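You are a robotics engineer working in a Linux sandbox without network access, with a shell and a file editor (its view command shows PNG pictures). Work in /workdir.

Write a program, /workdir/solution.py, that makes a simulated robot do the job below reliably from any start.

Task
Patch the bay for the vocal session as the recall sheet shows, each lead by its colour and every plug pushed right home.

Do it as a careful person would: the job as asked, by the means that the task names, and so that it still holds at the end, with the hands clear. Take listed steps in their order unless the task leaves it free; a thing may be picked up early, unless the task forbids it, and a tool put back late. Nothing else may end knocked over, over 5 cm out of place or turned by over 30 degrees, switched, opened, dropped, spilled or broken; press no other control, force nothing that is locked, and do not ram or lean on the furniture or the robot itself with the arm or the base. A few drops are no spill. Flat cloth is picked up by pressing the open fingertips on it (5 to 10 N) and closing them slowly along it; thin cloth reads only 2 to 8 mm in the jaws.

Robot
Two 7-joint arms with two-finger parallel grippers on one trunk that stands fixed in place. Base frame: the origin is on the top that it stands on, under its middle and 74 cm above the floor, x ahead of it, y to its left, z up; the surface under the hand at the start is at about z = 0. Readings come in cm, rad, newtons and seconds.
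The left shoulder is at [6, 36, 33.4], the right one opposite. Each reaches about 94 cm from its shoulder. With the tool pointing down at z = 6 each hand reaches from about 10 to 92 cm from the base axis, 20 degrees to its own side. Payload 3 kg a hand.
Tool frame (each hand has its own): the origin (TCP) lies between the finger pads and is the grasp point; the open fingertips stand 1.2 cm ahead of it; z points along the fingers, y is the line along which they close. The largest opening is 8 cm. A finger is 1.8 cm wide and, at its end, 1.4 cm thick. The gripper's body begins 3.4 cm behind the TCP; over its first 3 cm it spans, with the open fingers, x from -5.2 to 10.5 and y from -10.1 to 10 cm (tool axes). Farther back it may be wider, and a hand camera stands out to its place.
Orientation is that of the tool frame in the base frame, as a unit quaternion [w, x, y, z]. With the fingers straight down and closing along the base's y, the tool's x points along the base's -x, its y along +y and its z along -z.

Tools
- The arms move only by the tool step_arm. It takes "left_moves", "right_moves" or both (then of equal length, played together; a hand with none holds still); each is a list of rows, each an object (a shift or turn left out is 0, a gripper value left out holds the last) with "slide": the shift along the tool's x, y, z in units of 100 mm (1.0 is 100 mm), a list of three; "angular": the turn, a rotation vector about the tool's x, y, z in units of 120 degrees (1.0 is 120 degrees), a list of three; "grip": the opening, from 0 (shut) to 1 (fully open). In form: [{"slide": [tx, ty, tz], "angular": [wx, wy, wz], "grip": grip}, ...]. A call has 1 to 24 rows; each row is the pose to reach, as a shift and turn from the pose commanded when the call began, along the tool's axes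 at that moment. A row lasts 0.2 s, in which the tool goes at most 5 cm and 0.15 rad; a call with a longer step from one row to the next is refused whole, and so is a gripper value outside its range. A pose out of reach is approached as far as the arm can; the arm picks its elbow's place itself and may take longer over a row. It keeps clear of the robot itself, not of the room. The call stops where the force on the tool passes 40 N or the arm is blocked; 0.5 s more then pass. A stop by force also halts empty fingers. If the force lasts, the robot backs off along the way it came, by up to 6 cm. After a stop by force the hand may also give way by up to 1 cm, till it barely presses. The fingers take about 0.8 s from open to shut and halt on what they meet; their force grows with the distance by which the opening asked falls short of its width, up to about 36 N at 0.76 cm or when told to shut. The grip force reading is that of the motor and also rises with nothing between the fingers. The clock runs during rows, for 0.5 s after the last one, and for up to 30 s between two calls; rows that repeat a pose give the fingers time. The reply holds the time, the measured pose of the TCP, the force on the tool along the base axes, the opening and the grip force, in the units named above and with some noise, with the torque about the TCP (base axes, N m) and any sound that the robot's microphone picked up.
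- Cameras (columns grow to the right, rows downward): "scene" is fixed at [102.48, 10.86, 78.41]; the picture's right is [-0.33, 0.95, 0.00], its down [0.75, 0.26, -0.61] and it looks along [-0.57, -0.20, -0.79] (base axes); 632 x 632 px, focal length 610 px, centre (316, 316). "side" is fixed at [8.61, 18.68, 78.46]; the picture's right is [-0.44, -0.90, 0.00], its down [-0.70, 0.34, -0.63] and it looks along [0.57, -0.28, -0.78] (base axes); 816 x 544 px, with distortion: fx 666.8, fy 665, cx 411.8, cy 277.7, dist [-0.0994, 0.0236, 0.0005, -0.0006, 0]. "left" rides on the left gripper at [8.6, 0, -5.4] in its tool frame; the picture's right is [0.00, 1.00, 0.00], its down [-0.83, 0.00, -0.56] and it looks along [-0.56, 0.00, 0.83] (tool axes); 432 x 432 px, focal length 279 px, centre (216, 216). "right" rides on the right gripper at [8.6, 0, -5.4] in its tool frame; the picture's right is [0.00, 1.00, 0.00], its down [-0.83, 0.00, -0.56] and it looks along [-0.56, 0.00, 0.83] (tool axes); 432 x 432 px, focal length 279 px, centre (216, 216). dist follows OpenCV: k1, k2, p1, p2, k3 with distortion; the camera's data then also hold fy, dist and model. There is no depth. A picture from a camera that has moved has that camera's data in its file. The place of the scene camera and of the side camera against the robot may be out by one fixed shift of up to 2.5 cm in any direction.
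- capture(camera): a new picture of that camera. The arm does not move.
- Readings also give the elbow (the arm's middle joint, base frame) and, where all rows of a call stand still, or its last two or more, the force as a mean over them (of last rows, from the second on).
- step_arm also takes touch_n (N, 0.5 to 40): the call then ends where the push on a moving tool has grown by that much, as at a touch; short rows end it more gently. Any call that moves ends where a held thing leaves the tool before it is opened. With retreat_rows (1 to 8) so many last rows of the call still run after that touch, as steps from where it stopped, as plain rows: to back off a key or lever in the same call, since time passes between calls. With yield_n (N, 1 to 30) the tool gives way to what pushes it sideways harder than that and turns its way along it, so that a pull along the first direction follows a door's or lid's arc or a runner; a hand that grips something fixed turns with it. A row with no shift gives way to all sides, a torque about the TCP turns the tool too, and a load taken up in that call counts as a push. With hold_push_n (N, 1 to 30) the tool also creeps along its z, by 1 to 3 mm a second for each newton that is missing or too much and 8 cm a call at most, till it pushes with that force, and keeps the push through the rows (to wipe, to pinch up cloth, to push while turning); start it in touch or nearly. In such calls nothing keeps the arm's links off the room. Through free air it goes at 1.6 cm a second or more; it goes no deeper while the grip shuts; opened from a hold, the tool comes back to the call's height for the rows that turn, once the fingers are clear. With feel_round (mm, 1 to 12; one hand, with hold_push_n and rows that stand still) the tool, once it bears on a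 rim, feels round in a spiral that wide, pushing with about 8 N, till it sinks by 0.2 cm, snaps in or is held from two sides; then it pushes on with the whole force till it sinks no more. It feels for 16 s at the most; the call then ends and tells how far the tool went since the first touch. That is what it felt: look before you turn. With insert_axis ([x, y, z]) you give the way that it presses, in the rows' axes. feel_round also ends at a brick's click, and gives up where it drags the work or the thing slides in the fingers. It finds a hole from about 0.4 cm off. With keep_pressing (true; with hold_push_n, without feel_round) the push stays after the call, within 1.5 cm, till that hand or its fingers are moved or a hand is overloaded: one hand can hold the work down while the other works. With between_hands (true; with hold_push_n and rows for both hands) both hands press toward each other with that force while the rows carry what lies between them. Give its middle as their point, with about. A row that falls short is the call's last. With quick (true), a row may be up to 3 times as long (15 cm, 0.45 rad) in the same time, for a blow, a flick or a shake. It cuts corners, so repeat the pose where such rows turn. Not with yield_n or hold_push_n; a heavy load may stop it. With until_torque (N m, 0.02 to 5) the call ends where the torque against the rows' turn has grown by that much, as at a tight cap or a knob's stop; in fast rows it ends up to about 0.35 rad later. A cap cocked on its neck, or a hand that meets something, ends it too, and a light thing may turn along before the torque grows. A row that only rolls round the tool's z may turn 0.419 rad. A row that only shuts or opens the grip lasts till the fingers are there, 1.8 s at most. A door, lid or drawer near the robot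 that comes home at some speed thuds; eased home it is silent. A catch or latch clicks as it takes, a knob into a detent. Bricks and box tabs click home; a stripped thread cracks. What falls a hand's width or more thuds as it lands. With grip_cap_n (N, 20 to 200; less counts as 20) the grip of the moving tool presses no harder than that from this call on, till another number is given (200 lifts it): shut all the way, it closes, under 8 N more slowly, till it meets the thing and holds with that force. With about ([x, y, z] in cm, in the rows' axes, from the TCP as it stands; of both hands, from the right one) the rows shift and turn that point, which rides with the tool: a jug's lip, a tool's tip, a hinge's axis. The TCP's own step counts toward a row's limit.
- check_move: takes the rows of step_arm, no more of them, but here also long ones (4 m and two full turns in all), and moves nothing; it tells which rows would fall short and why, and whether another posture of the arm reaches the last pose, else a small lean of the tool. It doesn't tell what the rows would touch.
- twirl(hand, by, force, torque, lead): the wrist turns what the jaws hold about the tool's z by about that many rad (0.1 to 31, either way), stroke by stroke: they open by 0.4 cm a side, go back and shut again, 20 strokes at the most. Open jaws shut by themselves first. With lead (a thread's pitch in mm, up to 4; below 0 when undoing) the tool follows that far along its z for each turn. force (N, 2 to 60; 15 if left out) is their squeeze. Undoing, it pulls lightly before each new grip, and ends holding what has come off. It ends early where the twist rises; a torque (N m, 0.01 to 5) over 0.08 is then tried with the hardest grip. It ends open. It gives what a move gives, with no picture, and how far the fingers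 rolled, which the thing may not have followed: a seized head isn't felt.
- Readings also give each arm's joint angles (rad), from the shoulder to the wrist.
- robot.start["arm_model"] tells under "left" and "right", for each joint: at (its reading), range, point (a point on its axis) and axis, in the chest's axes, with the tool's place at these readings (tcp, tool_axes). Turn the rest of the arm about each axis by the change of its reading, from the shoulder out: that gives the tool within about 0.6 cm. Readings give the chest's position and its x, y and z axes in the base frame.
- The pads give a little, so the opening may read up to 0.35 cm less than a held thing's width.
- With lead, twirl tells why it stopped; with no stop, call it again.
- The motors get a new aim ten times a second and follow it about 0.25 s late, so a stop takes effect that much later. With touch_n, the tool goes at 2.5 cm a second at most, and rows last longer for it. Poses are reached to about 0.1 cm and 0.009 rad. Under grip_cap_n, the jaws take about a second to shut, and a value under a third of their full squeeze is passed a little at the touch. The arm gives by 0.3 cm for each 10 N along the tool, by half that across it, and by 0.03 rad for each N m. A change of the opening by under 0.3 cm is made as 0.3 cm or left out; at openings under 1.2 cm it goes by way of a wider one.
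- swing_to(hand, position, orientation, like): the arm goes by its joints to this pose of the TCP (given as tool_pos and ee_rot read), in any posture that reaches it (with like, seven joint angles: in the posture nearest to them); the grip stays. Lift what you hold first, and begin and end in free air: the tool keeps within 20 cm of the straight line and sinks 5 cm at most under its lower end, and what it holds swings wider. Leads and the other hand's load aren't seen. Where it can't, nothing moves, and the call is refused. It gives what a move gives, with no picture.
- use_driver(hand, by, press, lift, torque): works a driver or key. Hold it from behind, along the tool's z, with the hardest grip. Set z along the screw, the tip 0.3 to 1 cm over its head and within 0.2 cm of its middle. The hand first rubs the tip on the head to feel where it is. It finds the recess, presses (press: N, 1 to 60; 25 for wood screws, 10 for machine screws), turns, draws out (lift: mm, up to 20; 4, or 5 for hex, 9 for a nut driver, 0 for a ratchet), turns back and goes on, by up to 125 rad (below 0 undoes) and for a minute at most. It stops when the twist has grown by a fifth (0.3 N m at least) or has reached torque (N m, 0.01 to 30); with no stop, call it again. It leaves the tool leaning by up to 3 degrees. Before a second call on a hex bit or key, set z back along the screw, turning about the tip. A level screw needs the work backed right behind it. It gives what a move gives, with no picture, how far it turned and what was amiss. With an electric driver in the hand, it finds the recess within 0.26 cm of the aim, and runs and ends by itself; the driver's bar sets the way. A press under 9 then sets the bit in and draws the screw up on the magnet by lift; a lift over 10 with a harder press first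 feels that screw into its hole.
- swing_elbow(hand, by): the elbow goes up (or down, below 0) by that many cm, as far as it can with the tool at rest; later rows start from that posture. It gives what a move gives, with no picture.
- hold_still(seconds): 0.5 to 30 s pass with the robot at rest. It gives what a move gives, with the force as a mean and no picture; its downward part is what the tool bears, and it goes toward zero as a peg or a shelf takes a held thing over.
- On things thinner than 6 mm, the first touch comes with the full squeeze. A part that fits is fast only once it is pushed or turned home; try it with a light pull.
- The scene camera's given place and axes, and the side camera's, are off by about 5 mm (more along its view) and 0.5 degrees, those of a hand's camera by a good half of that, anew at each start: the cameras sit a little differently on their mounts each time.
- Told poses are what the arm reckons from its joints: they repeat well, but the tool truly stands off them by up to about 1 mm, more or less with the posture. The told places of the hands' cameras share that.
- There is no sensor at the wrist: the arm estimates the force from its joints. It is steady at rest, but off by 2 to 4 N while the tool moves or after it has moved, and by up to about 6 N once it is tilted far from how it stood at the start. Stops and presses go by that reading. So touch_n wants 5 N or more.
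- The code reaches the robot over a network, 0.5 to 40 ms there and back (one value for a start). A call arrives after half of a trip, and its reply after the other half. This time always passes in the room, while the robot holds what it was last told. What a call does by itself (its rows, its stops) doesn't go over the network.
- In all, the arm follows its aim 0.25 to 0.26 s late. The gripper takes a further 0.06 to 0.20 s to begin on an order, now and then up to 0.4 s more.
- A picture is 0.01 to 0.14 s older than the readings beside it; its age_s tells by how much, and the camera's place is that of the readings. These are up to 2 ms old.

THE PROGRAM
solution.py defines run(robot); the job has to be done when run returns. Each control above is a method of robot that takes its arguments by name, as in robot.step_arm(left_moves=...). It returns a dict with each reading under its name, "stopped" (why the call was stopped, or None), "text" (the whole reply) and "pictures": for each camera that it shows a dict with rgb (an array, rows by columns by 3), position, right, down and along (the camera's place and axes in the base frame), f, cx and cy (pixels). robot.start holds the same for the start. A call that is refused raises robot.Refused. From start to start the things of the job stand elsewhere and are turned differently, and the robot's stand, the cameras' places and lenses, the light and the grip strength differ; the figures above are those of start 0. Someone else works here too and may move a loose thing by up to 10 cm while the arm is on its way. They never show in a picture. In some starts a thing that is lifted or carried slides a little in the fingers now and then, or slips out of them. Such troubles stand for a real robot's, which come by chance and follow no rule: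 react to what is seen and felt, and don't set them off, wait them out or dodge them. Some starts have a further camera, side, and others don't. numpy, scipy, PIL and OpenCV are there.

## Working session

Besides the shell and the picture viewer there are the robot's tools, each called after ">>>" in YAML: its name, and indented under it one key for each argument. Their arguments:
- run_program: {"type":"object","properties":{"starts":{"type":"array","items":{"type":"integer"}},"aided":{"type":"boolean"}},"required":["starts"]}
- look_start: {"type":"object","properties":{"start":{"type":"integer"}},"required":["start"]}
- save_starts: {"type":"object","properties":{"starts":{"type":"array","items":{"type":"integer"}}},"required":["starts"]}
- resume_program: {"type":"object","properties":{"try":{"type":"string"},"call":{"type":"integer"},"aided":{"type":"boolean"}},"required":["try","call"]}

Start 0 reads:
time_s: 0.0
left_tool_pos: [66.03, 16.36, 31.59]
left_ee_rot: [0.0, 0.0, 1.0, 0.0]
left_contact_force: [0.0, 0.0, 0.0]
left_torque: [0.0, 0.0, 0.0]
left_gripper_width: 8.0
left_grip_force: 0.1
left_joint angles: [0.237, 0.267, 0.087, 1.759, -0.026, 1.117, 0.332]
left_elbow: [21.61, 31.51, 61.7]
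right_tool_pos: [55.65, -34.9, 29.27]
right_ee_rot: [0.0, 0.0, 1.0, 0.0]
right_contact_force: [0.0, 0.0, 0.0]
right_torque: [0.0, 0.0, 0.0]
right_gripper_width: 8.0
right_grip_force: 0.1
right_joint angles: [0.016, -0.106, 0.007, 2.3, 0.0, 0.946, 0.023]
right_elbow: [10.91, -35.91, 65.69]
chest position: [-0.0, -0.02, 33.39]
chest axes: [[1.0, 0.0, 0.0], [0.0, 1.0, 0.0], [0.0, 0.0, 1.0]]
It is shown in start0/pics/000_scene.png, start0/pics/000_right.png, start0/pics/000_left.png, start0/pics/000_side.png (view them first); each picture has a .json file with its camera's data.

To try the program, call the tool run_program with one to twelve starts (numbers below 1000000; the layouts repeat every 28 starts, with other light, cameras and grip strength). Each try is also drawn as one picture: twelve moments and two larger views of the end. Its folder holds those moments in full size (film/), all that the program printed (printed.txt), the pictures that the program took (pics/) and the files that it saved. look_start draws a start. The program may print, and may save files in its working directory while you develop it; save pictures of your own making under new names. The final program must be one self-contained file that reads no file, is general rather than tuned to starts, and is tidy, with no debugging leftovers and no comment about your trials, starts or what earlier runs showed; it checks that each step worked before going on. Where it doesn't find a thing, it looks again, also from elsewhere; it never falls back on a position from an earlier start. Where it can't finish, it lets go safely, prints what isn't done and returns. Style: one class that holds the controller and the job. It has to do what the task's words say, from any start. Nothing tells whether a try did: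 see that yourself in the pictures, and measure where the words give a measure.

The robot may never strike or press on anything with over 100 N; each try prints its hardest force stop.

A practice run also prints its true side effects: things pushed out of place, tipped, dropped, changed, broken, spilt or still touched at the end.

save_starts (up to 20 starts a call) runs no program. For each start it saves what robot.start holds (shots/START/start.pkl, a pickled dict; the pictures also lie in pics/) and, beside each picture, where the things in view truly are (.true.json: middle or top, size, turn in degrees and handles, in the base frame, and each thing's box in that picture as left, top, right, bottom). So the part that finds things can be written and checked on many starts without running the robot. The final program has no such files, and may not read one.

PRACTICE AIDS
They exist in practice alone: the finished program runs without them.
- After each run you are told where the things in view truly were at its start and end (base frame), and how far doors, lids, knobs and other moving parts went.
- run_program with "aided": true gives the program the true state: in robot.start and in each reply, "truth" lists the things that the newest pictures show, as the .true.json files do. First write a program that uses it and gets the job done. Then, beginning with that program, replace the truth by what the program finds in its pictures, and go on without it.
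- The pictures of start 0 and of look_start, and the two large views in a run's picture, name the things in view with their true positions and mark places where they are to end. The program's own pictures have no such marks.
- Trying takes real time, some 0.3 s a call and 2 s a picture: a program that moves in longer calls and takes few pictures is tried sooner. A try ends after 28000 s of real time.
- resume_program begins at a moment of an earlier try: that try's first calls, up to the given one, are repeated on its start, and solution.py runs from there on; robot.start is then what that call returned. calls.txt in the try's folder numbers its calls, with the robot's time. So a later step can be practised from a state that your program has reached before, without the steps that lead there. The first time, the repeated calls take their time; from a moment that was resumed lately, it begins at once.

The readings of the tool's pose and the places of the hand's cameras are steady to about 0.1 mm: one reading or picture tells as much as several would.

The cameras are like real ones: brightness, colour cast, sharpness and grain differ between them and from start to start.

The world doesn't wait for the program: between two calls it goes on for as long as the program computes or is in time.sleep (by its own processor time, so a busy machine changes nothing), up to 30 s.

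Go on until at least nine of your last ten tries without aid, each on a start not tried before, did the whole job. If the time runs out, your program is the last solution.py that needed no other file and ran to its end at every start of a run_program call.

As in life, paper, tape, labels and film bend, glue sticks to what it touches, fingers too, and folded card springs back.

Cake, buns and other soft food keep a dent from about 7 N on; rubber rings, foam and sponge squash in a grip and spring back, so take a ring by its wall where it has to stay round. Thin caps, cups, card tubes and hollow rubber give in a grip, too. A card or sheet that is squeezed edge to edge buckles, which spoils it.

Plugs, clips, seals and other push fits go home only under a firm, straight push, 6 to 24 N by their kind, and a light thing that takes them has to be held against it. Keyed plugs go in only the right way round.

```bash
cd /workdir; ls -laR . | head -50; for f in start0/pics/*.json; do echo $f; cat $f; echo; done; nproc; free -g; python3 -c "import cv2, scipy, numpy; print(cv2.__version__, scipy.__version__, numpy.__version__)"; pip list 2>/dev/null
```

```text
.:
total 16
drwxr-xr-x  4 agent agent 4096 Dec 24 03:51 .
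drwxr-xr-x 22 root  root  4096 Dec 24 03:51 ..
drwxr-xr-x  2 agent agent 4096 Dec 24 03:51 pics
drwxr-xr-x  3 agent agent 4096 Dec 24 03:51 start0

./pics:
total 8
drwxr-xr-x 2 agent agent 4096 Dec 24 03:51 .
drwxr-xr-x 4 agent agent 4096 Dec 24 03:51 ..

./start0:
total 12
drwxr-xr-x 3 agent agent 4096 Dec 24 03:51 .
drwxr-xr-x 4 agent agent 4096 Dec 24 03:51 ..
drwxr-xr-x 2 agent agent 4096 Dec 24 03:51 pics

./start0/pics:
total 1984
drwxr-xr-x 2 agent agent   4096 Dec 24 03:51 .
drwxr-xr-x 3 agent agent   4096 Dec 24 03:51 ..
-rw-r--r-- 1 agent agent    192 Jan  1  1970 000_left.json
-rw-r--r-- 1 agent agent 279446 Jan  1  1970 000_left.png
-rw-r--r-- 1 agent agent    192 Jan  1  1970 000_right.json
-rw-r--r-- 1 agent agent 251845 Jan  1  1970 000_right.png
-rw-r--r-- 1 agent agent    196 Jan  1  1970 000_scene.json
-rw-r--r-- 1 agent agent 762197 Jan  1  1970 000_scene.png
-rw-r--r-- 1 agent agent    273 Jan  1  1970 000_side.json
-rw-r--r-- 1 agent agent 700586 Jan  1  1970 000_side.png
start0/pics/000_left.json
{"position": [57.47, 16.36, 37.0], "right": [0.0015, 1.0, 0.0007], "down": [0.8263, -0.0017, 0.5632], "along": [0.5632, -0.0003, -0.8263], "f": 278.8, "cx": 216.0, "cy": 216.0, "age_s": 0.026}
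start0/pics/000_right.json
{"position": [47.07, -34.97, 34.79], "right": [0.0016, 1.0, 0.0007], "down": [0.826, -0.0018, 0.5636], "along": [0.5636, -0.0003, -0.826], "f": 278.8, "cx": 216.0, "cy": 216.0, "age_s": 0.044}
start0/pics/000_scene.json
{"position": [102.48, 10.86, 78.41], "right": [-0.3258, 0.9454, 0.0], "down": [0.7505, 0.2587, -0.6081], "along": [-0.5749, -0.1981, -0.7939], "f": 610.2, "cx": 316.0, "cy": 316.0, "age_s": 0.064}
start0/pics/000_side.json
{"position": [8.61, 18.68, 78.46], "right": [-0.4384, -0.8988, 0.0], "down": [-0.6989, 0.3409, -0.6287], "along": [0.5651, -0.2757, -0.7776], "f": 666.8, "cx": 411.8, "cy": 277.7, "fy": 665.0, "dist": [-0.0994, 0.0236, 0.0005, -0.0006, 0], "model": "radial", "age_s": 0.09}
2
               total        used        free      shared  buff/cache   available
Mem:               3           0           3           0           0           3
Swap:              0           0           0
4.12.0 1.16.1 2.3.5
```

View /workdir/start0/pics/000_scene.png

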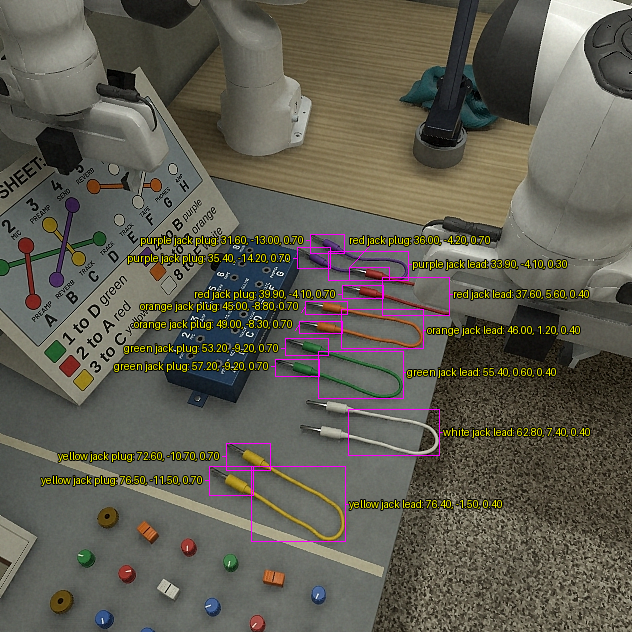

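View /workdir/start0/pics/000_right.png

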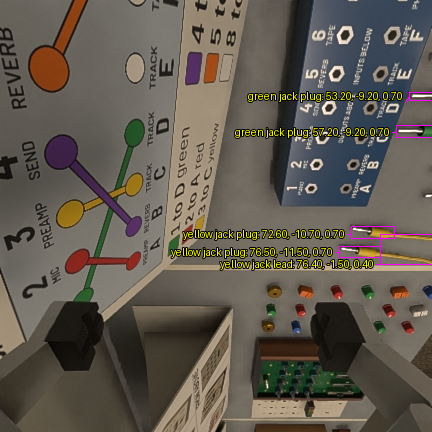

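View /workdir/start0/pics/000_left.png

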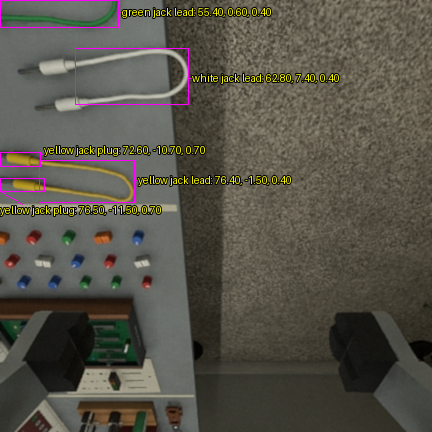

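View /workdir/start0/pics/000_side.png

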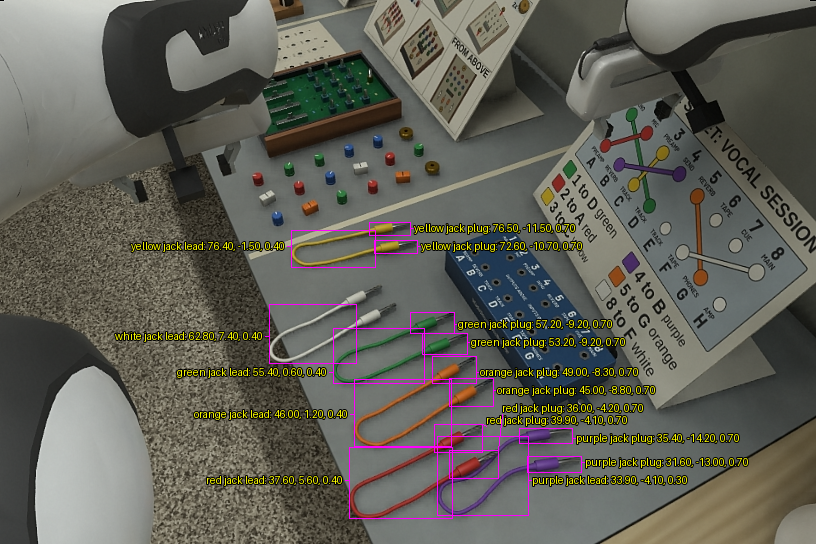

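>>> save_starts:
  starts: [0,1,2,3,4,5,6,7,8,9,10,11,12,13]

```text
shots/0: start.pkl, pics/000_scene.true.json, pics/000_right.true.json, pics/000_left.true.json, pics/000_side.true.json
shots/1: start.pkl, pics/000_scene.true.json, pics/000_right.true.json, pics/000_left.true.json, pics/000_side.true.json
shots/2: start.pkl, pics/000_scene.true.json, pics/000_right.true.json, pics/000_left.true.json, pics/000_side.true.json
shots/3: start.pkl, pics/000_scene.true.json, pics/000_right.true.json, pics/000_left.true.json, pics/000_side.true.json
shots/4: start.pkl, pics/000_scene.true.json, pics/000_right.true.json, pics/000_left.true.json, pics/000_side.true.json
shots/5: start.pkl, pics/000_scene.true.json, pics/000_right.true.json, pics/000_left.true.json, pics/000_side.true.json
shots/6: start.pkl, pics/000_scene.true.json, pics/000_right.true.json, pics/000_left.true.json, pics/000_side.true.json
shots/7: start.pkl, pics/000_scene.true.json, pics/000_right.true.json, pics/000_left.true.json, pics/000_side.true.json
shots/8: start.pkl, pics/000_scene.true.json, pics/000_right.true.json, pics/000_left.true.json, pics/000_side.true.json
shots/9: start.pkl, pics/000_scene.true.json, pics/000_right.true.json, pics/000_left.true.json, pics/000_side.true.json
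shots/10: start.pkl, pics/000_scene.true.json, pics/000_right.true.json, pics/000_left.true.json, pics/000_side.true.json
shots/11: start.pkl, pics/000_scene.true.json, pics/000_right.true.json, pics/000_left.true.json, pics/000_side.true.json
shots/12: start.pkl, pics/000_scene.true.json, pics/000_right.true.json, pics/000_left.true.json, pics/000_side.true.json
shots/13: start.pkl, pics/000_scene.true.json, pics/000_right.true.json, pics/000_left.true.json, pics/000_side.true.json
```

```bash
cd /workdir; ls -R shots/0; cat shots/0/pics/000_scene.true.json; echo; cat shots/0/pics/000_right.true.json; python3 -c "
import pickle
s=pickle.load(open('shots/0/start.pkl','rb'))
for k,v in s.items():
    if k=='pictures':
        for c,p in v.items(): print(c,{a:(b.shape if a=='rgb' else b) for a,b in p.items()})
    else: print(k,v)
"; python3 -V; fc-list | head; find / -name "*.ttf" -o -name "*.otf" 2>/dev/null | head
```

```text
shots/0:
pics
start.pkl

shots/0/pics:
000_left.json
000_left.png
000_left.true.json
000_right.json
000_right.png
000_right.true.json
000_scene.json
000_scene.png
000_scene.true.json
000_side.json
000_side.png
000_side.true.json
{"time_s": 0.0, "things": [{"name": "green jack lead", "centre": [55.4, 0.6, 0.4], "corners": [[54.0, 5.6, 0.3], [53.2, -6.0, 0.7], [57.2, -6.0, 0.7], [56.9, 5.6, 0.3]], "top_z": 0.7, "box": [318, 351, 403, 398]}, {"name": "green jack plug", "centre": [57.2, -9.2, 0.7], "size": [1.4, 1.4, 6.8], "yaw": 179.0, "tilt": 90, "foot_top_z": [0.0, 1.4], "box": [275, 359, 319, 376]}, {"name": "green jack plug", "centre": [53.2, -9.2, 0.7], "size": [1.4, 1.4, 6.8], "yaw": 179.0, "tilt": 90, "foot_top_z": [0.0, 1.4], "box": [285, 338, 328, 355]}, {"name": "red jack lead", "centre": [37.6, 5.6, 0.4], "corners": [[39.0, 10.9, 0.3], [36.4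, 11.0, 0.3], [35.8, -1.0, 0.7], [39.8, -0.9, 0.7]], "top_z": 0.7, "box": [382, 277, 449, 315]}, {"name": "red jack plug", "centre": [39.9, -4.1, 0.7], "size": [1.4, 1.4, 6.8], "yaw": -178.0, "tilt": 90, "foot_top_z": [0.0, 1.4], "box": [342, 285, 383, 298]}, {"name": "red jack plug", "centre": [36.0, -4.2, 0.7], "size": [1.4, 1.4, 6.8], "yaw": -178.0, "tilt": 91, "foot_top_z": [0.0, 1.5], "box": [349, 267, 389, 280]}, {"name": "yellow jack lead", "centre": [76.4, -1.5, 0.4], "corners": [[76.0, 3.7, 0.3], [73.2, -7.6, 0.7], [77.1, -8.3, 0.7], [79.3, 3.5, 0.3]], "top_z": 0.7, "box": [251, 466, 345, 541]}, {"name": "yellow jack plug", "centre": [76.5, -11.5, 0.7], "size": [1.4, 1.4, 6.8], "yaw": 169.0, "tilt": 90, "foot_top_z": [0.0, 1.4], "box": [209, 466, 253, 495]}, {"name": "yellow jack plug", "centre": [72.6, -10.7, 0.7], "size": [1.4, 1.4, 6.8], "yaw": 169.0, "tilt": 90, "foot_top_z": [0.0, 1.4], "box": [226, 443, 270, 470]}, {"name": "purple jack lead", "centre": [33.9, -4.1, 0.3], "corners": [[34.9, 1.2, 0.3], [31.7, 0.9, 0.3], [32.6, -10.0, 0.7], [36.4, -11.1, 0.7]], "top_z": 0.7, "box": [328, 251, 408, 280]}, {"name": "purple jack plug", "centre": [35.4, -14.2, 0.7], "size": [1.4, 1.4, 6.8], "yaw": 163.0, "tilt": 90, "foot_top_z": [0.0, 1.4], "box": [297, 247, 330, 268]}, {"name": "purple jack plug", "centre": [31.6, -13.0, 0.7], "size": [1.4, 1.4, 6.8], "yaw": 163.0, "tilt": 90, "foot_top_z": [0.0, 1.4], "box": [310, 234, 344, 253]}, {"name": "orange jack lead", "centre": [46.0, 1.2, 0.4], "corners": [[47.2, 6.8, 0.3], [44.0, 6.0, 0.3], [44.6, -5.6, 0.7], [48.6, -5.2, 0.7]], "top_z": 0.7, "box": [341, 309, 423, 348]}, {"name": "orange jack plug", "centre": [49.0, -8.3, 0.7], "size": [1.4, 1.4, 6.8], "yaw": -174.0, "tilt": 90, "foot_top_z": [0.0, 1.4], "box": [299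, 321, 342, 333]}, {"name": "orange jack plug", "centre": [45.0, -8.8, 0.7], "size": [1.4, 1.4, 6.8], "yaw": -174.0, "tilt": 90, "foot_top_z": [0.0, 1.4], "box": [305, 301, 347, 314]}, {"name": "white jack lead", "centre": [62.8, 7.4, 0.4], "corners": [[63.6, 12.6, 0.2], [60.7, 12.2, 0.2], [61.5, 0.6, 0.7], [65.5, 1.1, 0.7]], "top_z": 0.7, "box": [348, 409, 439, 455]}]}
{"time_s": 0.0, "things": [{"name": "green jack lead", "centre": [55.4, 0.6, 0.4], "corners": [[54.0, 5.6, 0.3], [53.2, -6.0, 0.7], [57.2, -6.0, 0.7], [56.9, 5.6, 0.3]], "top_z": 0.7}, {"name": "green jack plug", "centre": [57.2, -9.2, 0.7], "size": [1.4, 1.4, 6.8], "yaw": 179.0, "tilt": 90, "foot_top_z": [0.0, 1.4], "box": [396, 125, 432, 137]}, {"name": "green jack plug", "centre": [53.2, -9.2, 0.7], "size": [1.4, 1.4, 6.8], "yaw": 179.0, "tilt": 90, "foot_top_z": [0.0, 1.4], "box": [409, 92, 432, 100]}, {"name": "red jack lead", "centre": [37.6, 5.6, 0.4], "corners": [[39.0, 10.9, 0.3], [36.4, 11.0, 0.3], [35.8, -1.0, 0.7], [39.8, -0.9, 0.7]], "top_z": 0.7}, {"name": "red jack plug", "centre": [39.9, -4.1, 0.7], "size": [1.4, 1.4, 6.8], "yaw": -178.0, "tilt": 90, "foot_top_z": [0.0, 1.4]}, {"name": "red jack plug", "centre": [36.0, -4.2, 0.7], "size": [1.4, 1.4, 6.8], "yaw": -178.0, "tilt": 91, "foot_top_z": [0.0, 1.5]}, {"name": "yellow jack lead", "centre": [76.4, -1.5, 0.4], "corners": [[76.0, 3.7, 0.3], [73.2, -7.6, 0.7], [77.1, -8.3, 0.7], [79.3, 3.5, 0.3]], "top_z": 0.7, "box": [380, 234, 432, 264]}, {"name": "yellow jack plug", "centre": [76.5, -11.5, 0.7], "size": [1.4, 1.4, 6.8], "yaw": 169.0, "tilt": 90, "foot_top_z": [0.0, 1.4], "box": [339, 246, 380, 257]}, {"name": "yellow jack plug", "centre": [72.6, -10.7, 0.7], "size": [1.4, 1.4, 6.8], "yaw": 169.0, "tilt": 90, "foot_top_z": [0.0, 1.4],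 "box": [351, 226, 394, 238]}, {"name": "purple jack lead", "centre": [33.9, -4.1, 0.3], "corners": [[34.9, 1.2, 0.3], [31.7, 0.9, 0.3], [32.6, -10.0, 0.7], [36.4, -11.1, 0.7]], "top_z": 0.7}, {"name": "purple jack plug", "centre": [35.4, -14.2, 0.7], "size": [1.4, 1.4, 6.8], "yaw": 163.0, "tilt": 90, "foot_top_z": [0.0, 1.4]}, {"name": "purple jack plug", "centre": [31.6, -13.0, 0.7], "size": [1.4, 1.4, 6.8], "yaw": 163.0, "tilt": 90, "foot_top_z": [0.0, 1.4]}, {"name": "orange jack lead", "centre": [46.0, 1.2, 0.4], "corners": [[47.2, 6.8, 0.3], [44.0, 6.0, 0.3], [44.6, -5.6, 0.7], [48.6, -5.2, 0.7]], "top_z": 0.7}, {"name": "orange jack plug", "centre": [49.0, -8.3, 0.7], "size": [1.4, 1.4, 6.8], "yaw": -174.0, "tilt": 90, "foot_top_z": [0.0, 1.4]}, {"name": "orange jack plug", "centre": [45.0, -8.8, 0.7], "size": [1.4, 1.4, 6.8], "yaw": -174.0, "tilt": 90, "foot_top_z": [0.0, 1.4]}, {"name": "white jack lead", "centre": [62.8, 7.4, 0.4], "corners": [[63.6, 12.6, 0.2], [60.7, 12.2, 0.2], [61.5, 0.6, 0.7], [65.5, 1.1, 0.7]], "top_z": 0.7}]}stopped None
text time_s: 0.0
left_tool_pos: [66.03, 16.36, 31.59]
left_ee_rot: [0.0, 0.0, 1.0, 0.0]
left_contact_force: [0.0, 0.0, 0.0]
left_torque: [0.0, 0.0, 0.0]
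left_gripper_width: 8.0
left_grip_force: 0.1
left_joint angles: [0.237, 0.267, 0.087, 1.759, -0.026, 1.117, 0.332]
left_elbow: [21.61, 31.51, 61.7]
right_tool_pos: [55.65, -34.9, 29.27]
right_ee_rot: [0.0, 0.0, 1.0, 0.0]
right_contact_force: [0.0, 0.0, 0.0]
right_torque: [0.0, 0.0, 0.0]
right_gripper_width: 8.0
right_grip_force: 0.1
right_joint angles: [0.016, -0.106, 0.007, 2.3, 0.0, 0.946, 0.023]
right_elbow: [10.91, -35.91, 65.69]
chest position: [-0.0, -0.02, 33.39]
chest axes: [[1.0, 0.0, 0.0], [0.0, 1.0, 0.0], [0.0, 0.0, 1.0]]
time_s 0.0
left_tool_pos [66.03, 16.36, 31.59]
left_ee_rot [0.0, 0.0, 1.0, 0.0]
left_contact_force [0.0, 0.0, 0.0]
left_torque [0.0, 0.0, 0.0]
left_gripper_width 8.0
left_grip_force 0.1
left_joint angles [0.237, 0.267, 0.087, 1.759, -0.026, 1.117, 0.332]
left_elbow [21.61, 31.51, 61.7]
right_tool_pos [55.65, -34.9, 29.27]
right_ee_rot [0.0, 0.0, 1.0, 0.0]
right_contact_force [0.0, 0.0, 0.0]
right_torque [0.0, 0.0, 0.0]
right_gripper_width 8.0
right_grip_force 0.1
right_joint angles [0.016, -0.106, 0.007, 2.3, 0.0, 0.946, 0.023]
right_elbow [10.91, -35.91, 65.69]
chest position [-0.0, -0.02, 33.39]
chest axes [[1.0, 0.0, 0.0], [0.0, 1.0, 0.0], [0.0, 0.0, 1.0]]
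scene {'position': array([102.48,  10.86,  78.41]), 'right': array([-0.3258,  0.9454,  0.    ]), 'down': array([ 0.7505,  0.2587, -0.6081]), 'along': array([-0.5749, -0.1981, -0.7939]), 'f': 610.2, 'cx': 316.0, 'cy': 316.0, 'age_s': 0.064, 'rgb': (632, 632, 3)}
right {'position': array([ 47.07, -34.97,  34.79]), 'right': array([1.6e-03, 1.0e+00, 7.0e-04]), 'down': array([ 0.826 , -0.0018,  0.5636]), 'along': array([ 5.636e-01, -3.000e-04, -8.260e-01]), 'f': 278.8, 'cx': 216.0, 'cy': 216.0, 'age_s': 0.044, 'rgb': (432, 432, 3)}
left {'position': array([57.47, 16.36, 37.  ]), 'right': array([1.5e-03, 1.0e+00, 7.0e-04]), 'down': array([ 0.8263, -0.0017,  0.5632]), 'along': array([ 5.632e-01, -3.000e-04, -8.263e-01]), 'f': 278.8, 'cx': 216.0, 'cy': 216.0, 'age_s': 0.026, 'rgb': (432, 432, 3)}
side {'position': array([ 8.61, 18.68, 78.46]), 'right': array([-0.4384, -0.8988,  0.    ]), 'down': array([-0.6989,  0.3409, -0.6287]), 'along': array([ 0.5651, -0.2757, -0.7776]), 'f': 666.8, 'cx': 411.8, 'cy': 277.7, 'fy': 665.0, 'dist': array([-0.0994,  0.0236,  0.0005, -0.0006,  0.    ]), 'model': 'radial', 'age_s': 0.09, 'rgb': (544, 816, 3)}
arm_model {'left': {'at': [0.23771, 0.26616, 0.08692, 1.75999, -0.02548, 1.11666, 0.33231], 'range': [[-2.86234, 2.86234], [-1.72788, 1.72788], [-2.86234, 2.86234], [0.10472, 3.03687], [-2.86234, 2.86234], [-0.57596, 3.12414], [-3.64774, 2.07694]], 'point': [[6.0, 36.0, 0.0], [6.0, 36.0, 0.0], [14.08, 34.04, 30.49], [21.62, 31.48, 28.33], [57.72, 19.23, 18.89], [57.72, 19.23, 18.89], [66.04, 16.36, 8.18]], 'axis': [[0.0, 0.0, -1.0], [0.2354, 0.9719, 0.0], [-0.2557, 0.0619, -0.9648], [0.3159, 0.9485, -0.0228], [-0.8493, 0.2934, 0.4388], [0.3266, 0.9452, 0.0001], [0.0002, -0.0002, 1.0]], 'slides': [False, False, False, False, False, False, False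], 'tcp': [66.03, 16.36, -1.82], 'tool_axes': [[-1.0, 0.0004, 0.0002], [0.0004, 1.0, 0.0002], [-0.0002, 0.0002, -1.0]]}, 'right': {'at': [0.01571, -0.10594, 0.00628, 2.30017, 0.00052, 0.94649, 0.02251], 'range': [[-2.86234, 2.86234], [-1.72788, 1.72788], [-2.86234, 2.86234], [0.10472, 3.03687], [-2.86234, 2.86234], [-0.57596, 3.12414], [-3.64774, 2.07694]], 'point': [[6.0, -36.0, 0.0], [6.0, -36.0, 0.0], [2.66, -36.05, 31.43], [10.86, -35.87, 32.3], [46.84, -35.09, 16.57], [46.84, -35.09, 16.57], [55.65, -34.9, 5.88]], 'axis': [[0.0, 0.0, 1.0], [-0.0157, 0.9999, 0.0], [-0.1057, -0.0017, 0.9944], [-0.0219, 0.9998, -0.0007], [0.8116, 0.0174, -0.5839], [-0.0217, 0.9998, -0.0003], [0.0007, -0.0003, -1.0]], 'slides': [False, False, False, False, False, False, False], 'tcp': [55.66, -34.91, -4.12], 'tool_axes': [[-1.0, 0.0008, -0.0007], [0.0008, 1.0, -0.0003], [0.0007, -0.0003, -1.0]]}}
Python 3.13.15
```

```bash
cd /workdir; mkdir -p tmp; python3 -c "
from PIL import Image
for g in range(4):
    W=Image.new('RGB',(1500,1400))
    for k in range(4):
        i=g*4+k
        if i>13: break
        im=Image.open(f'shots/{i}/pics/000_scene.png'); print(i,im.size, Image.open(f'shots/{i}/pics/000_left.png').size, Image.open(f'shots/{i}/pics/000_side.png').size)
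        W.paste(im,((k%2)*750,(k//2)*700))
    W.save(f'tmp/m{g}.png')
"
```

```text
0 (632, 632) (432, 432) (816, 544)
1 (632, 632) (432, 432) (816, 544)
2 (632, 632) (432, 432) (816, 544)
3 (632, 632) (432, 432) (816, 544)
4 (632, 632) (432, 432) (816, 544)
5 (632, 632) (432, 432) (816, 544)
6 (632, 632) (432, 432) (816, 544)
7 (632, 632) (432, 432) (816, 544)
8 (632, 632) (432, 432) (816, 544)
9 (632, 632) (432, 432) (816, 544)
10 (632, 632) (432, 432) (816, 544)
11 (632, 632) (432, 432) (816, 544)
12 (632, 632) (432, 432) (816, 544)
13 (632, 632) (432, 432) (816, 544)
```

View /workdir/tmp/m0.png

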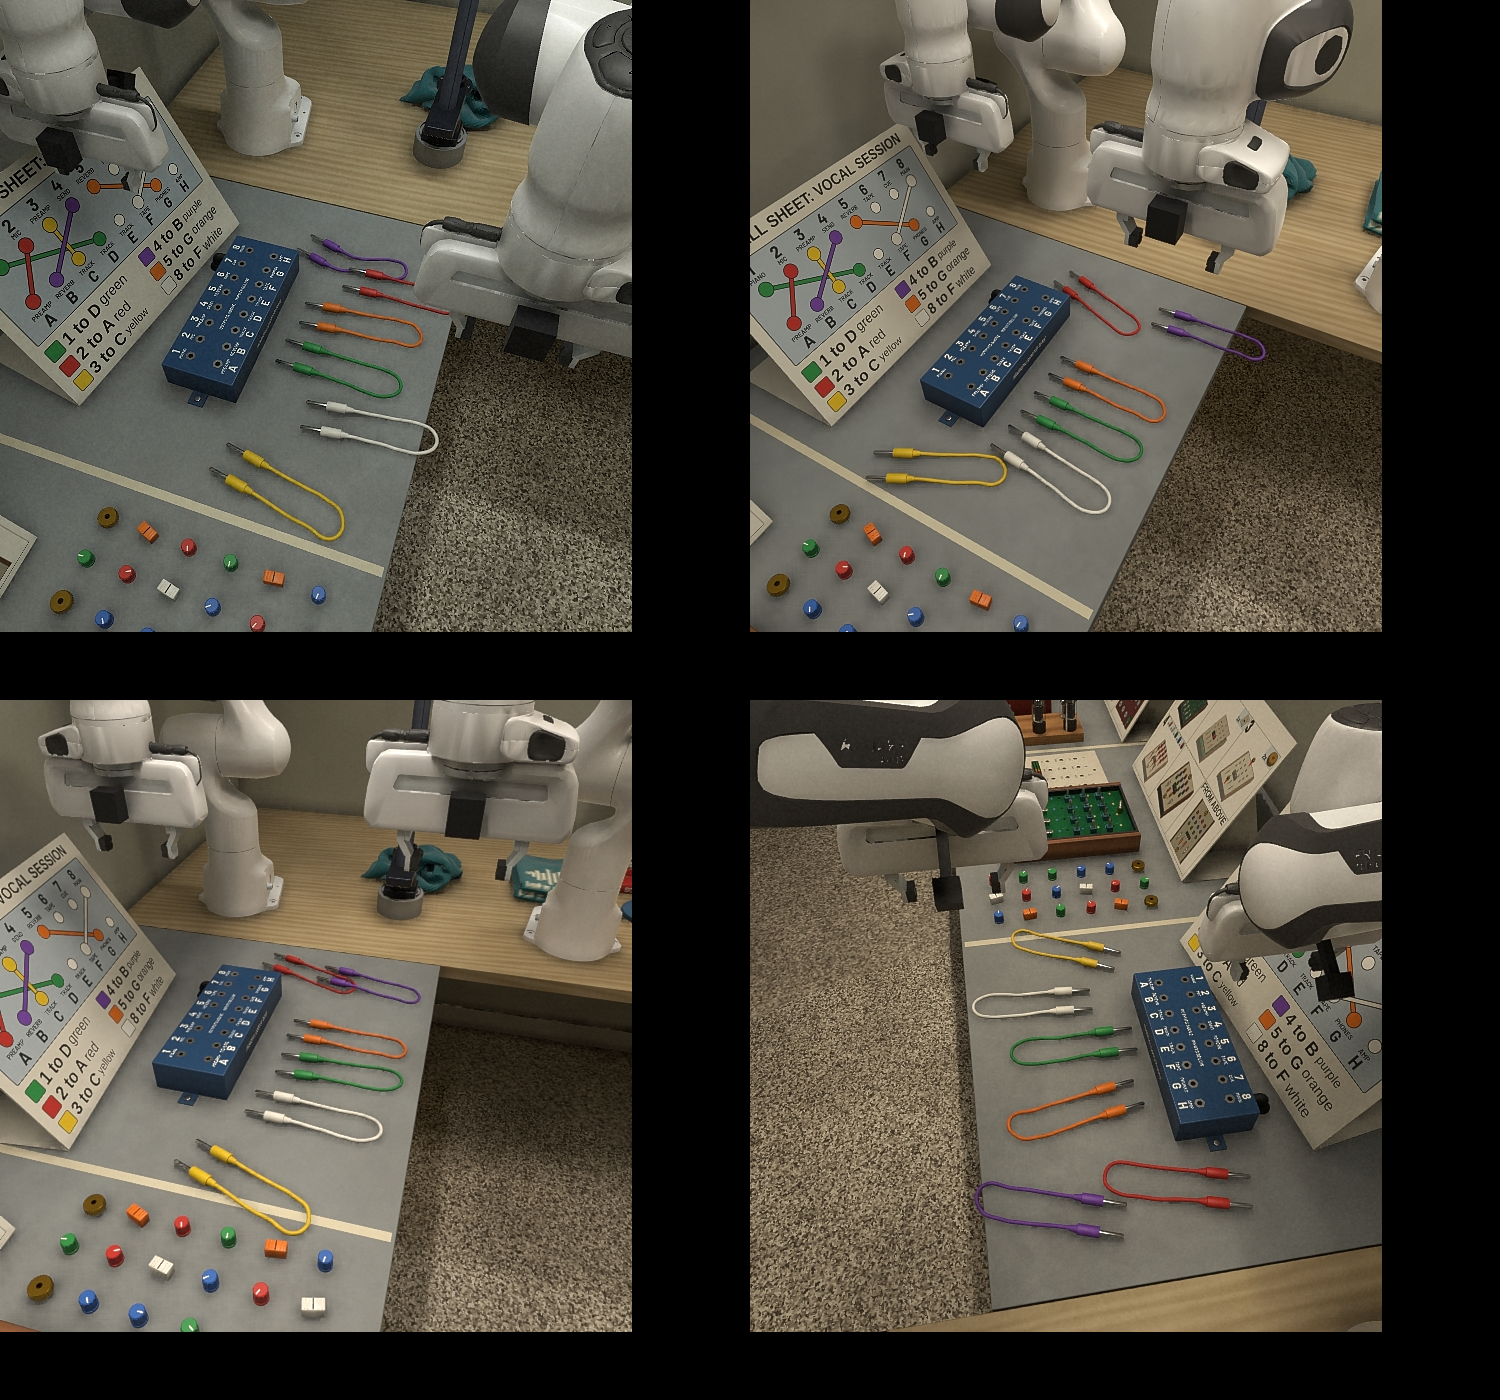

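View /workdir/tmp/m1.png

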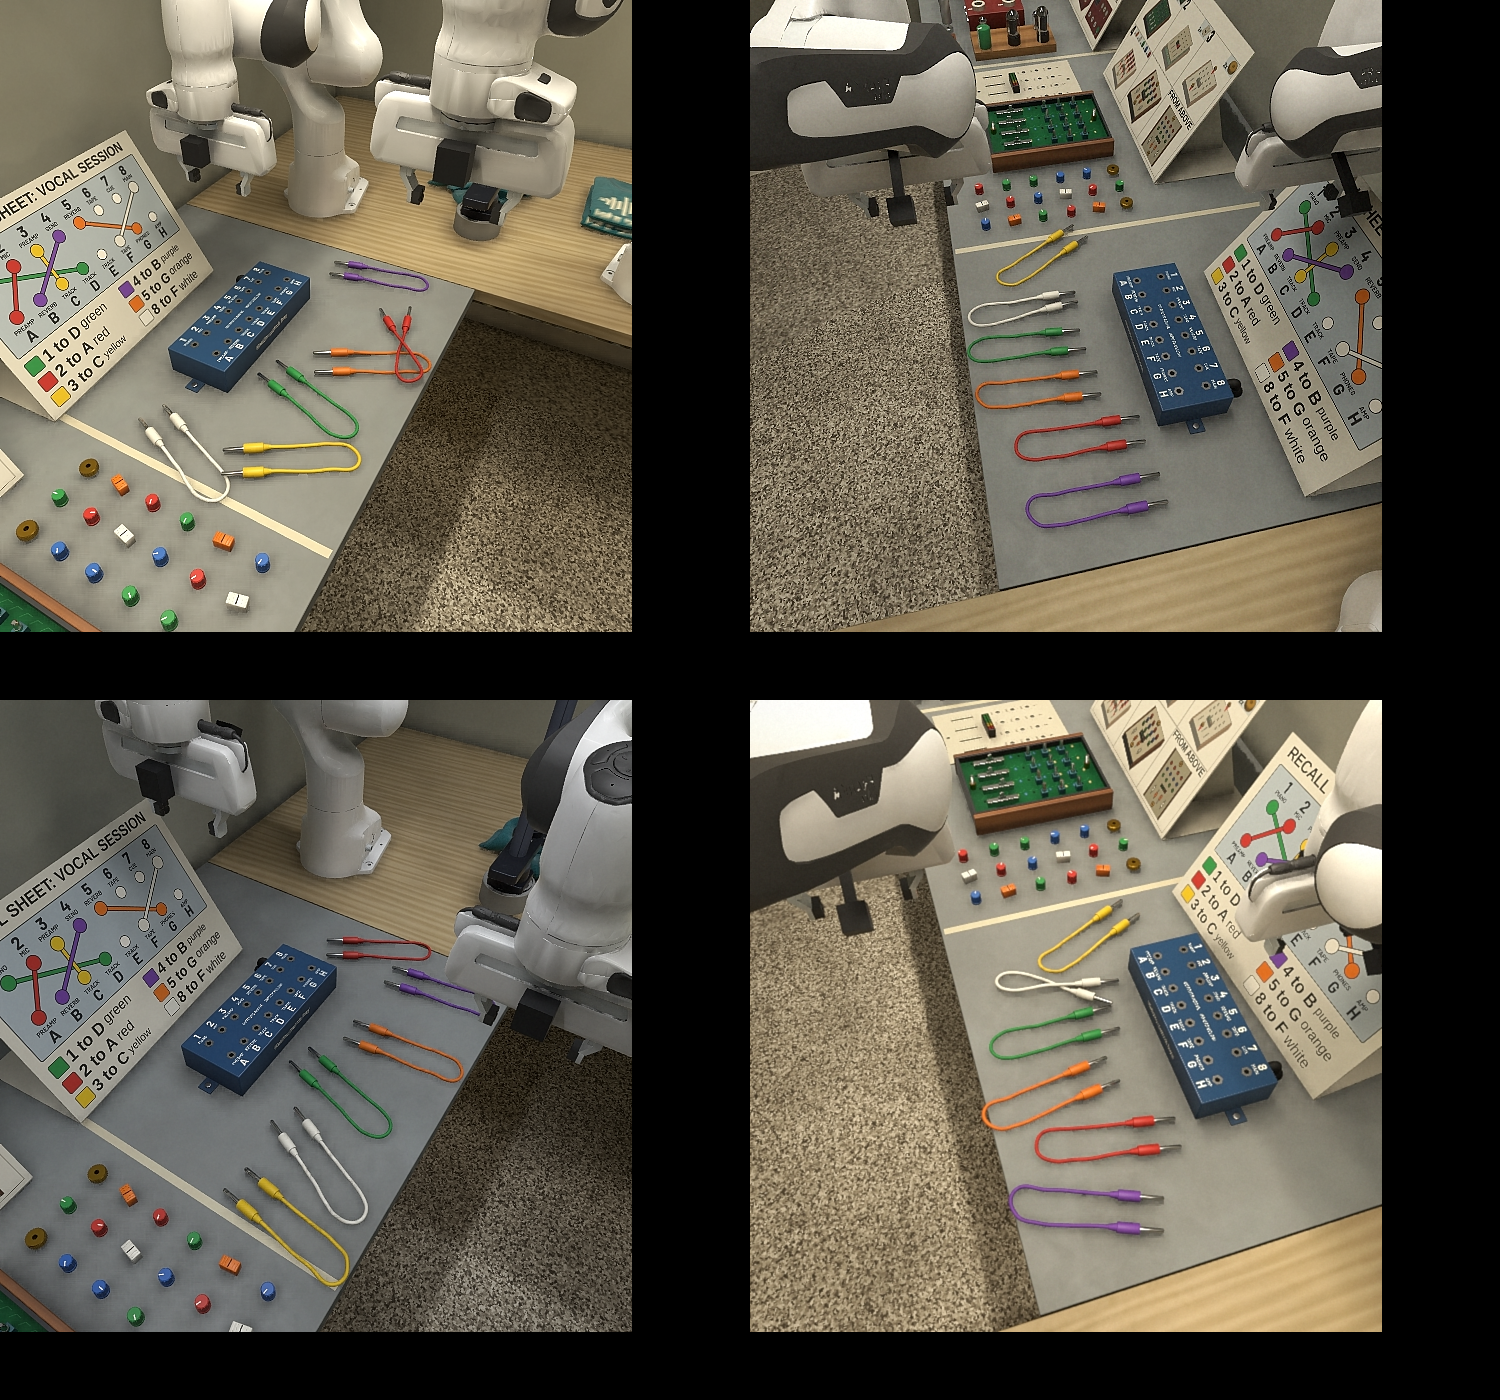

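View /workdir/tmp/m2.png

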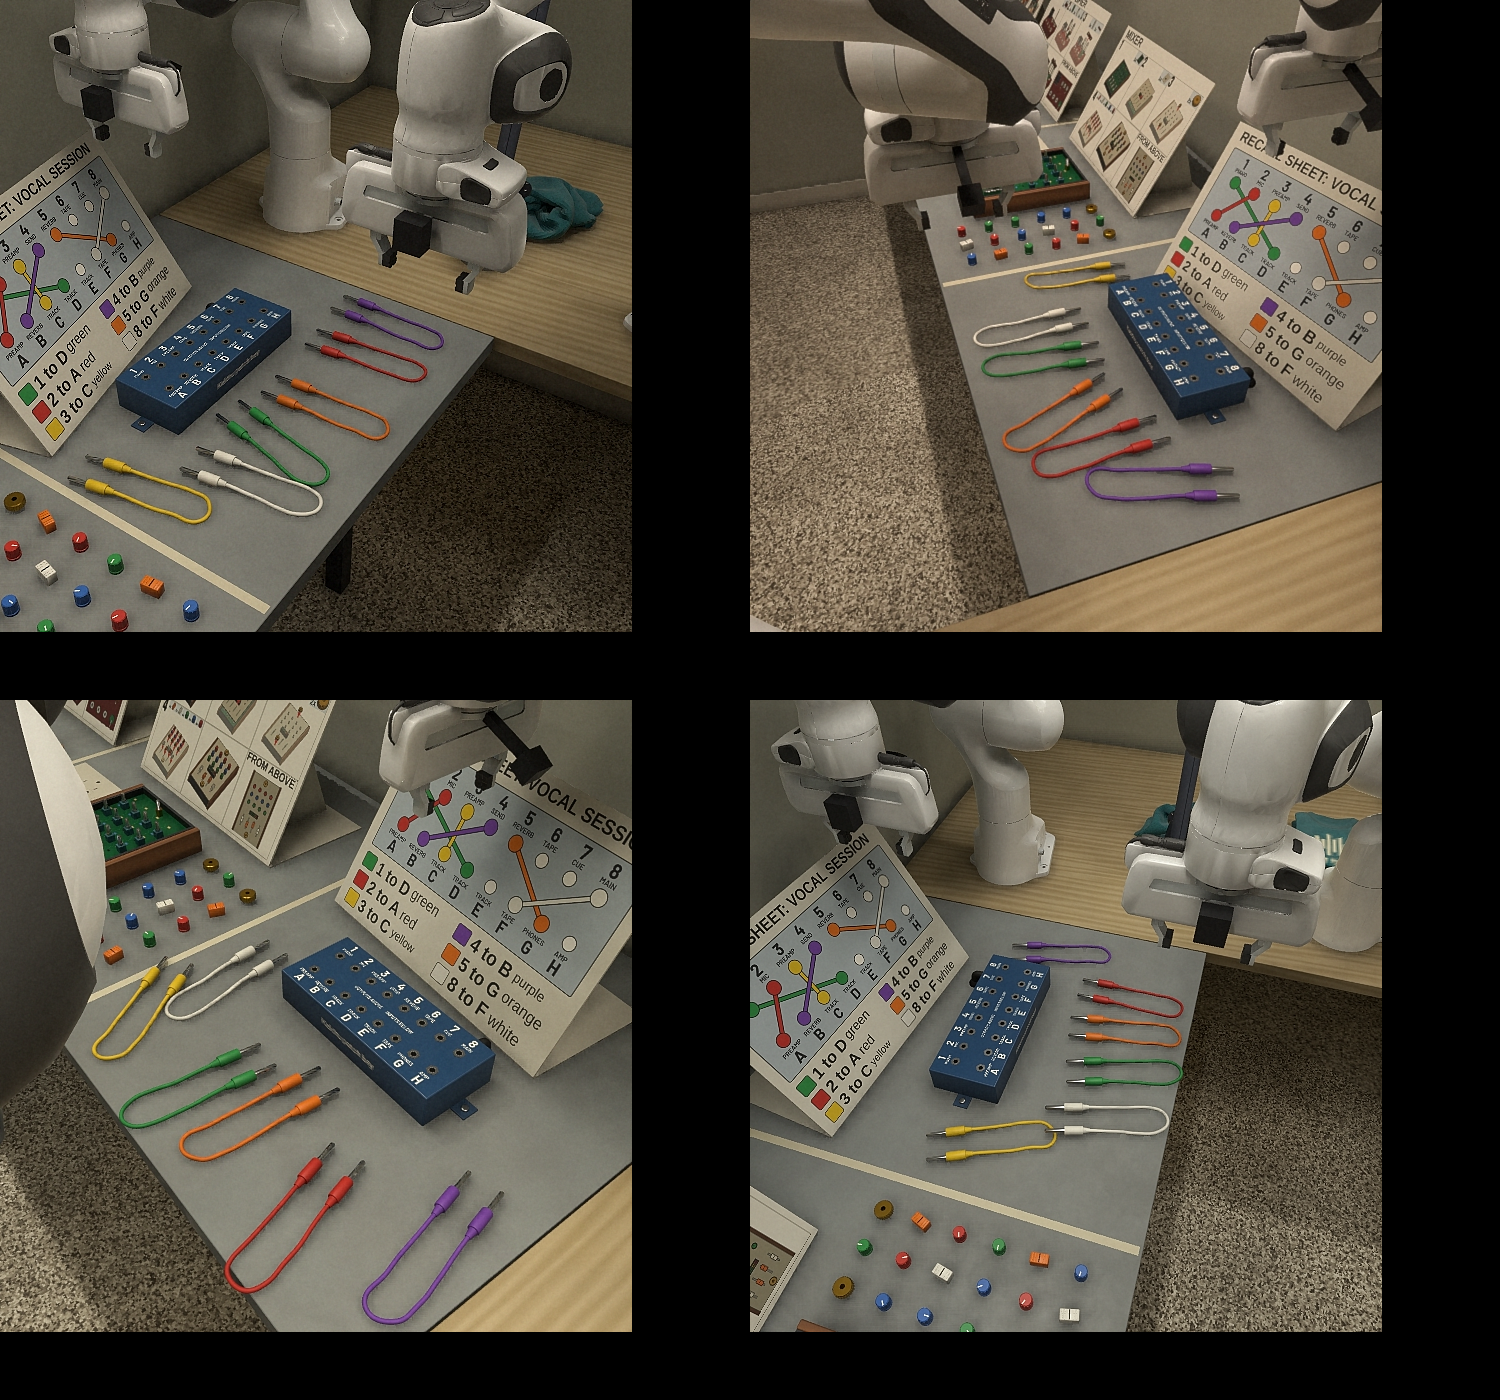

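>>> save_starts:
  starts: [14,15,16,17,18,19,20,21,22,23,24,25,26,27]

```text
shots/14: start.pkl, pics/000_scene.true.json, pics/000_right.true.json, pics/000_left.true.json, pics/000_side.true.json
shots/15: start.pkl, pics/000_scene.true.json, pics/000_right.true.json, pics/000_left.true.json, pics/000_side.true.json
shots/16: start.pkl, pics/000_scene.true.json, pics/000_right.true.json, pics/000_left.true.json, pics/000_side.true.json
shots/17: start.pkl, pics/000_scene.true.json, pics/000_right.true.json, pics/000_left.true.json, pics/000_side.true.json
shots/18: start.pkl, pics/000_scene.true.json, pics/000_right.true.json, pics/000_left.true.json, pics/000_side.true.json
shots/19: start.pkl, pics/000_scene.true.json, pics/000_right.true.json, pics/000_left.true.json, pics/000_side.true.json
shots/20: start.pkl, pics/000_scene.true.json, pics/000_right.true.json, pics/000_left.true.json, pics/000_side.true.json
shots/21: start.pkl, pics/000_scene.true.json, pics/000_right.true.json, pics/000_left.true.json, pics/000_side.true.json
shots/22: start.pkl, pics/000_scene.true.json, pics/000_right.true.json, pics/000_left.true.json, pics/000_side.true.json
shots/23: start.pkl, pics/000_scene.true.json, pics/000_right.true.json, pics/000_left.true.json, pics/000_side.true.json
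shots/24: start.pkl, pics/000_scene.true.json, pics/000_right.true.json, pics/000_left.true.json, pics/000_side.true.json
shots/25: start.pkl, pics/000_scene.true.json, pics/000_right.true.json, pics/000_left.true.json, pics/000_side.true.json
shots/26: start.pkl, pics/000_scene.true.json, pics/000_right.true.json, pics/000_left.true.json, pics/000_side.true.json
shots/27: start.pkl, pics/000_scene.true.json, pics/000_right.true.json, pics/000_left.true.json, pics/000_side.true.json
```

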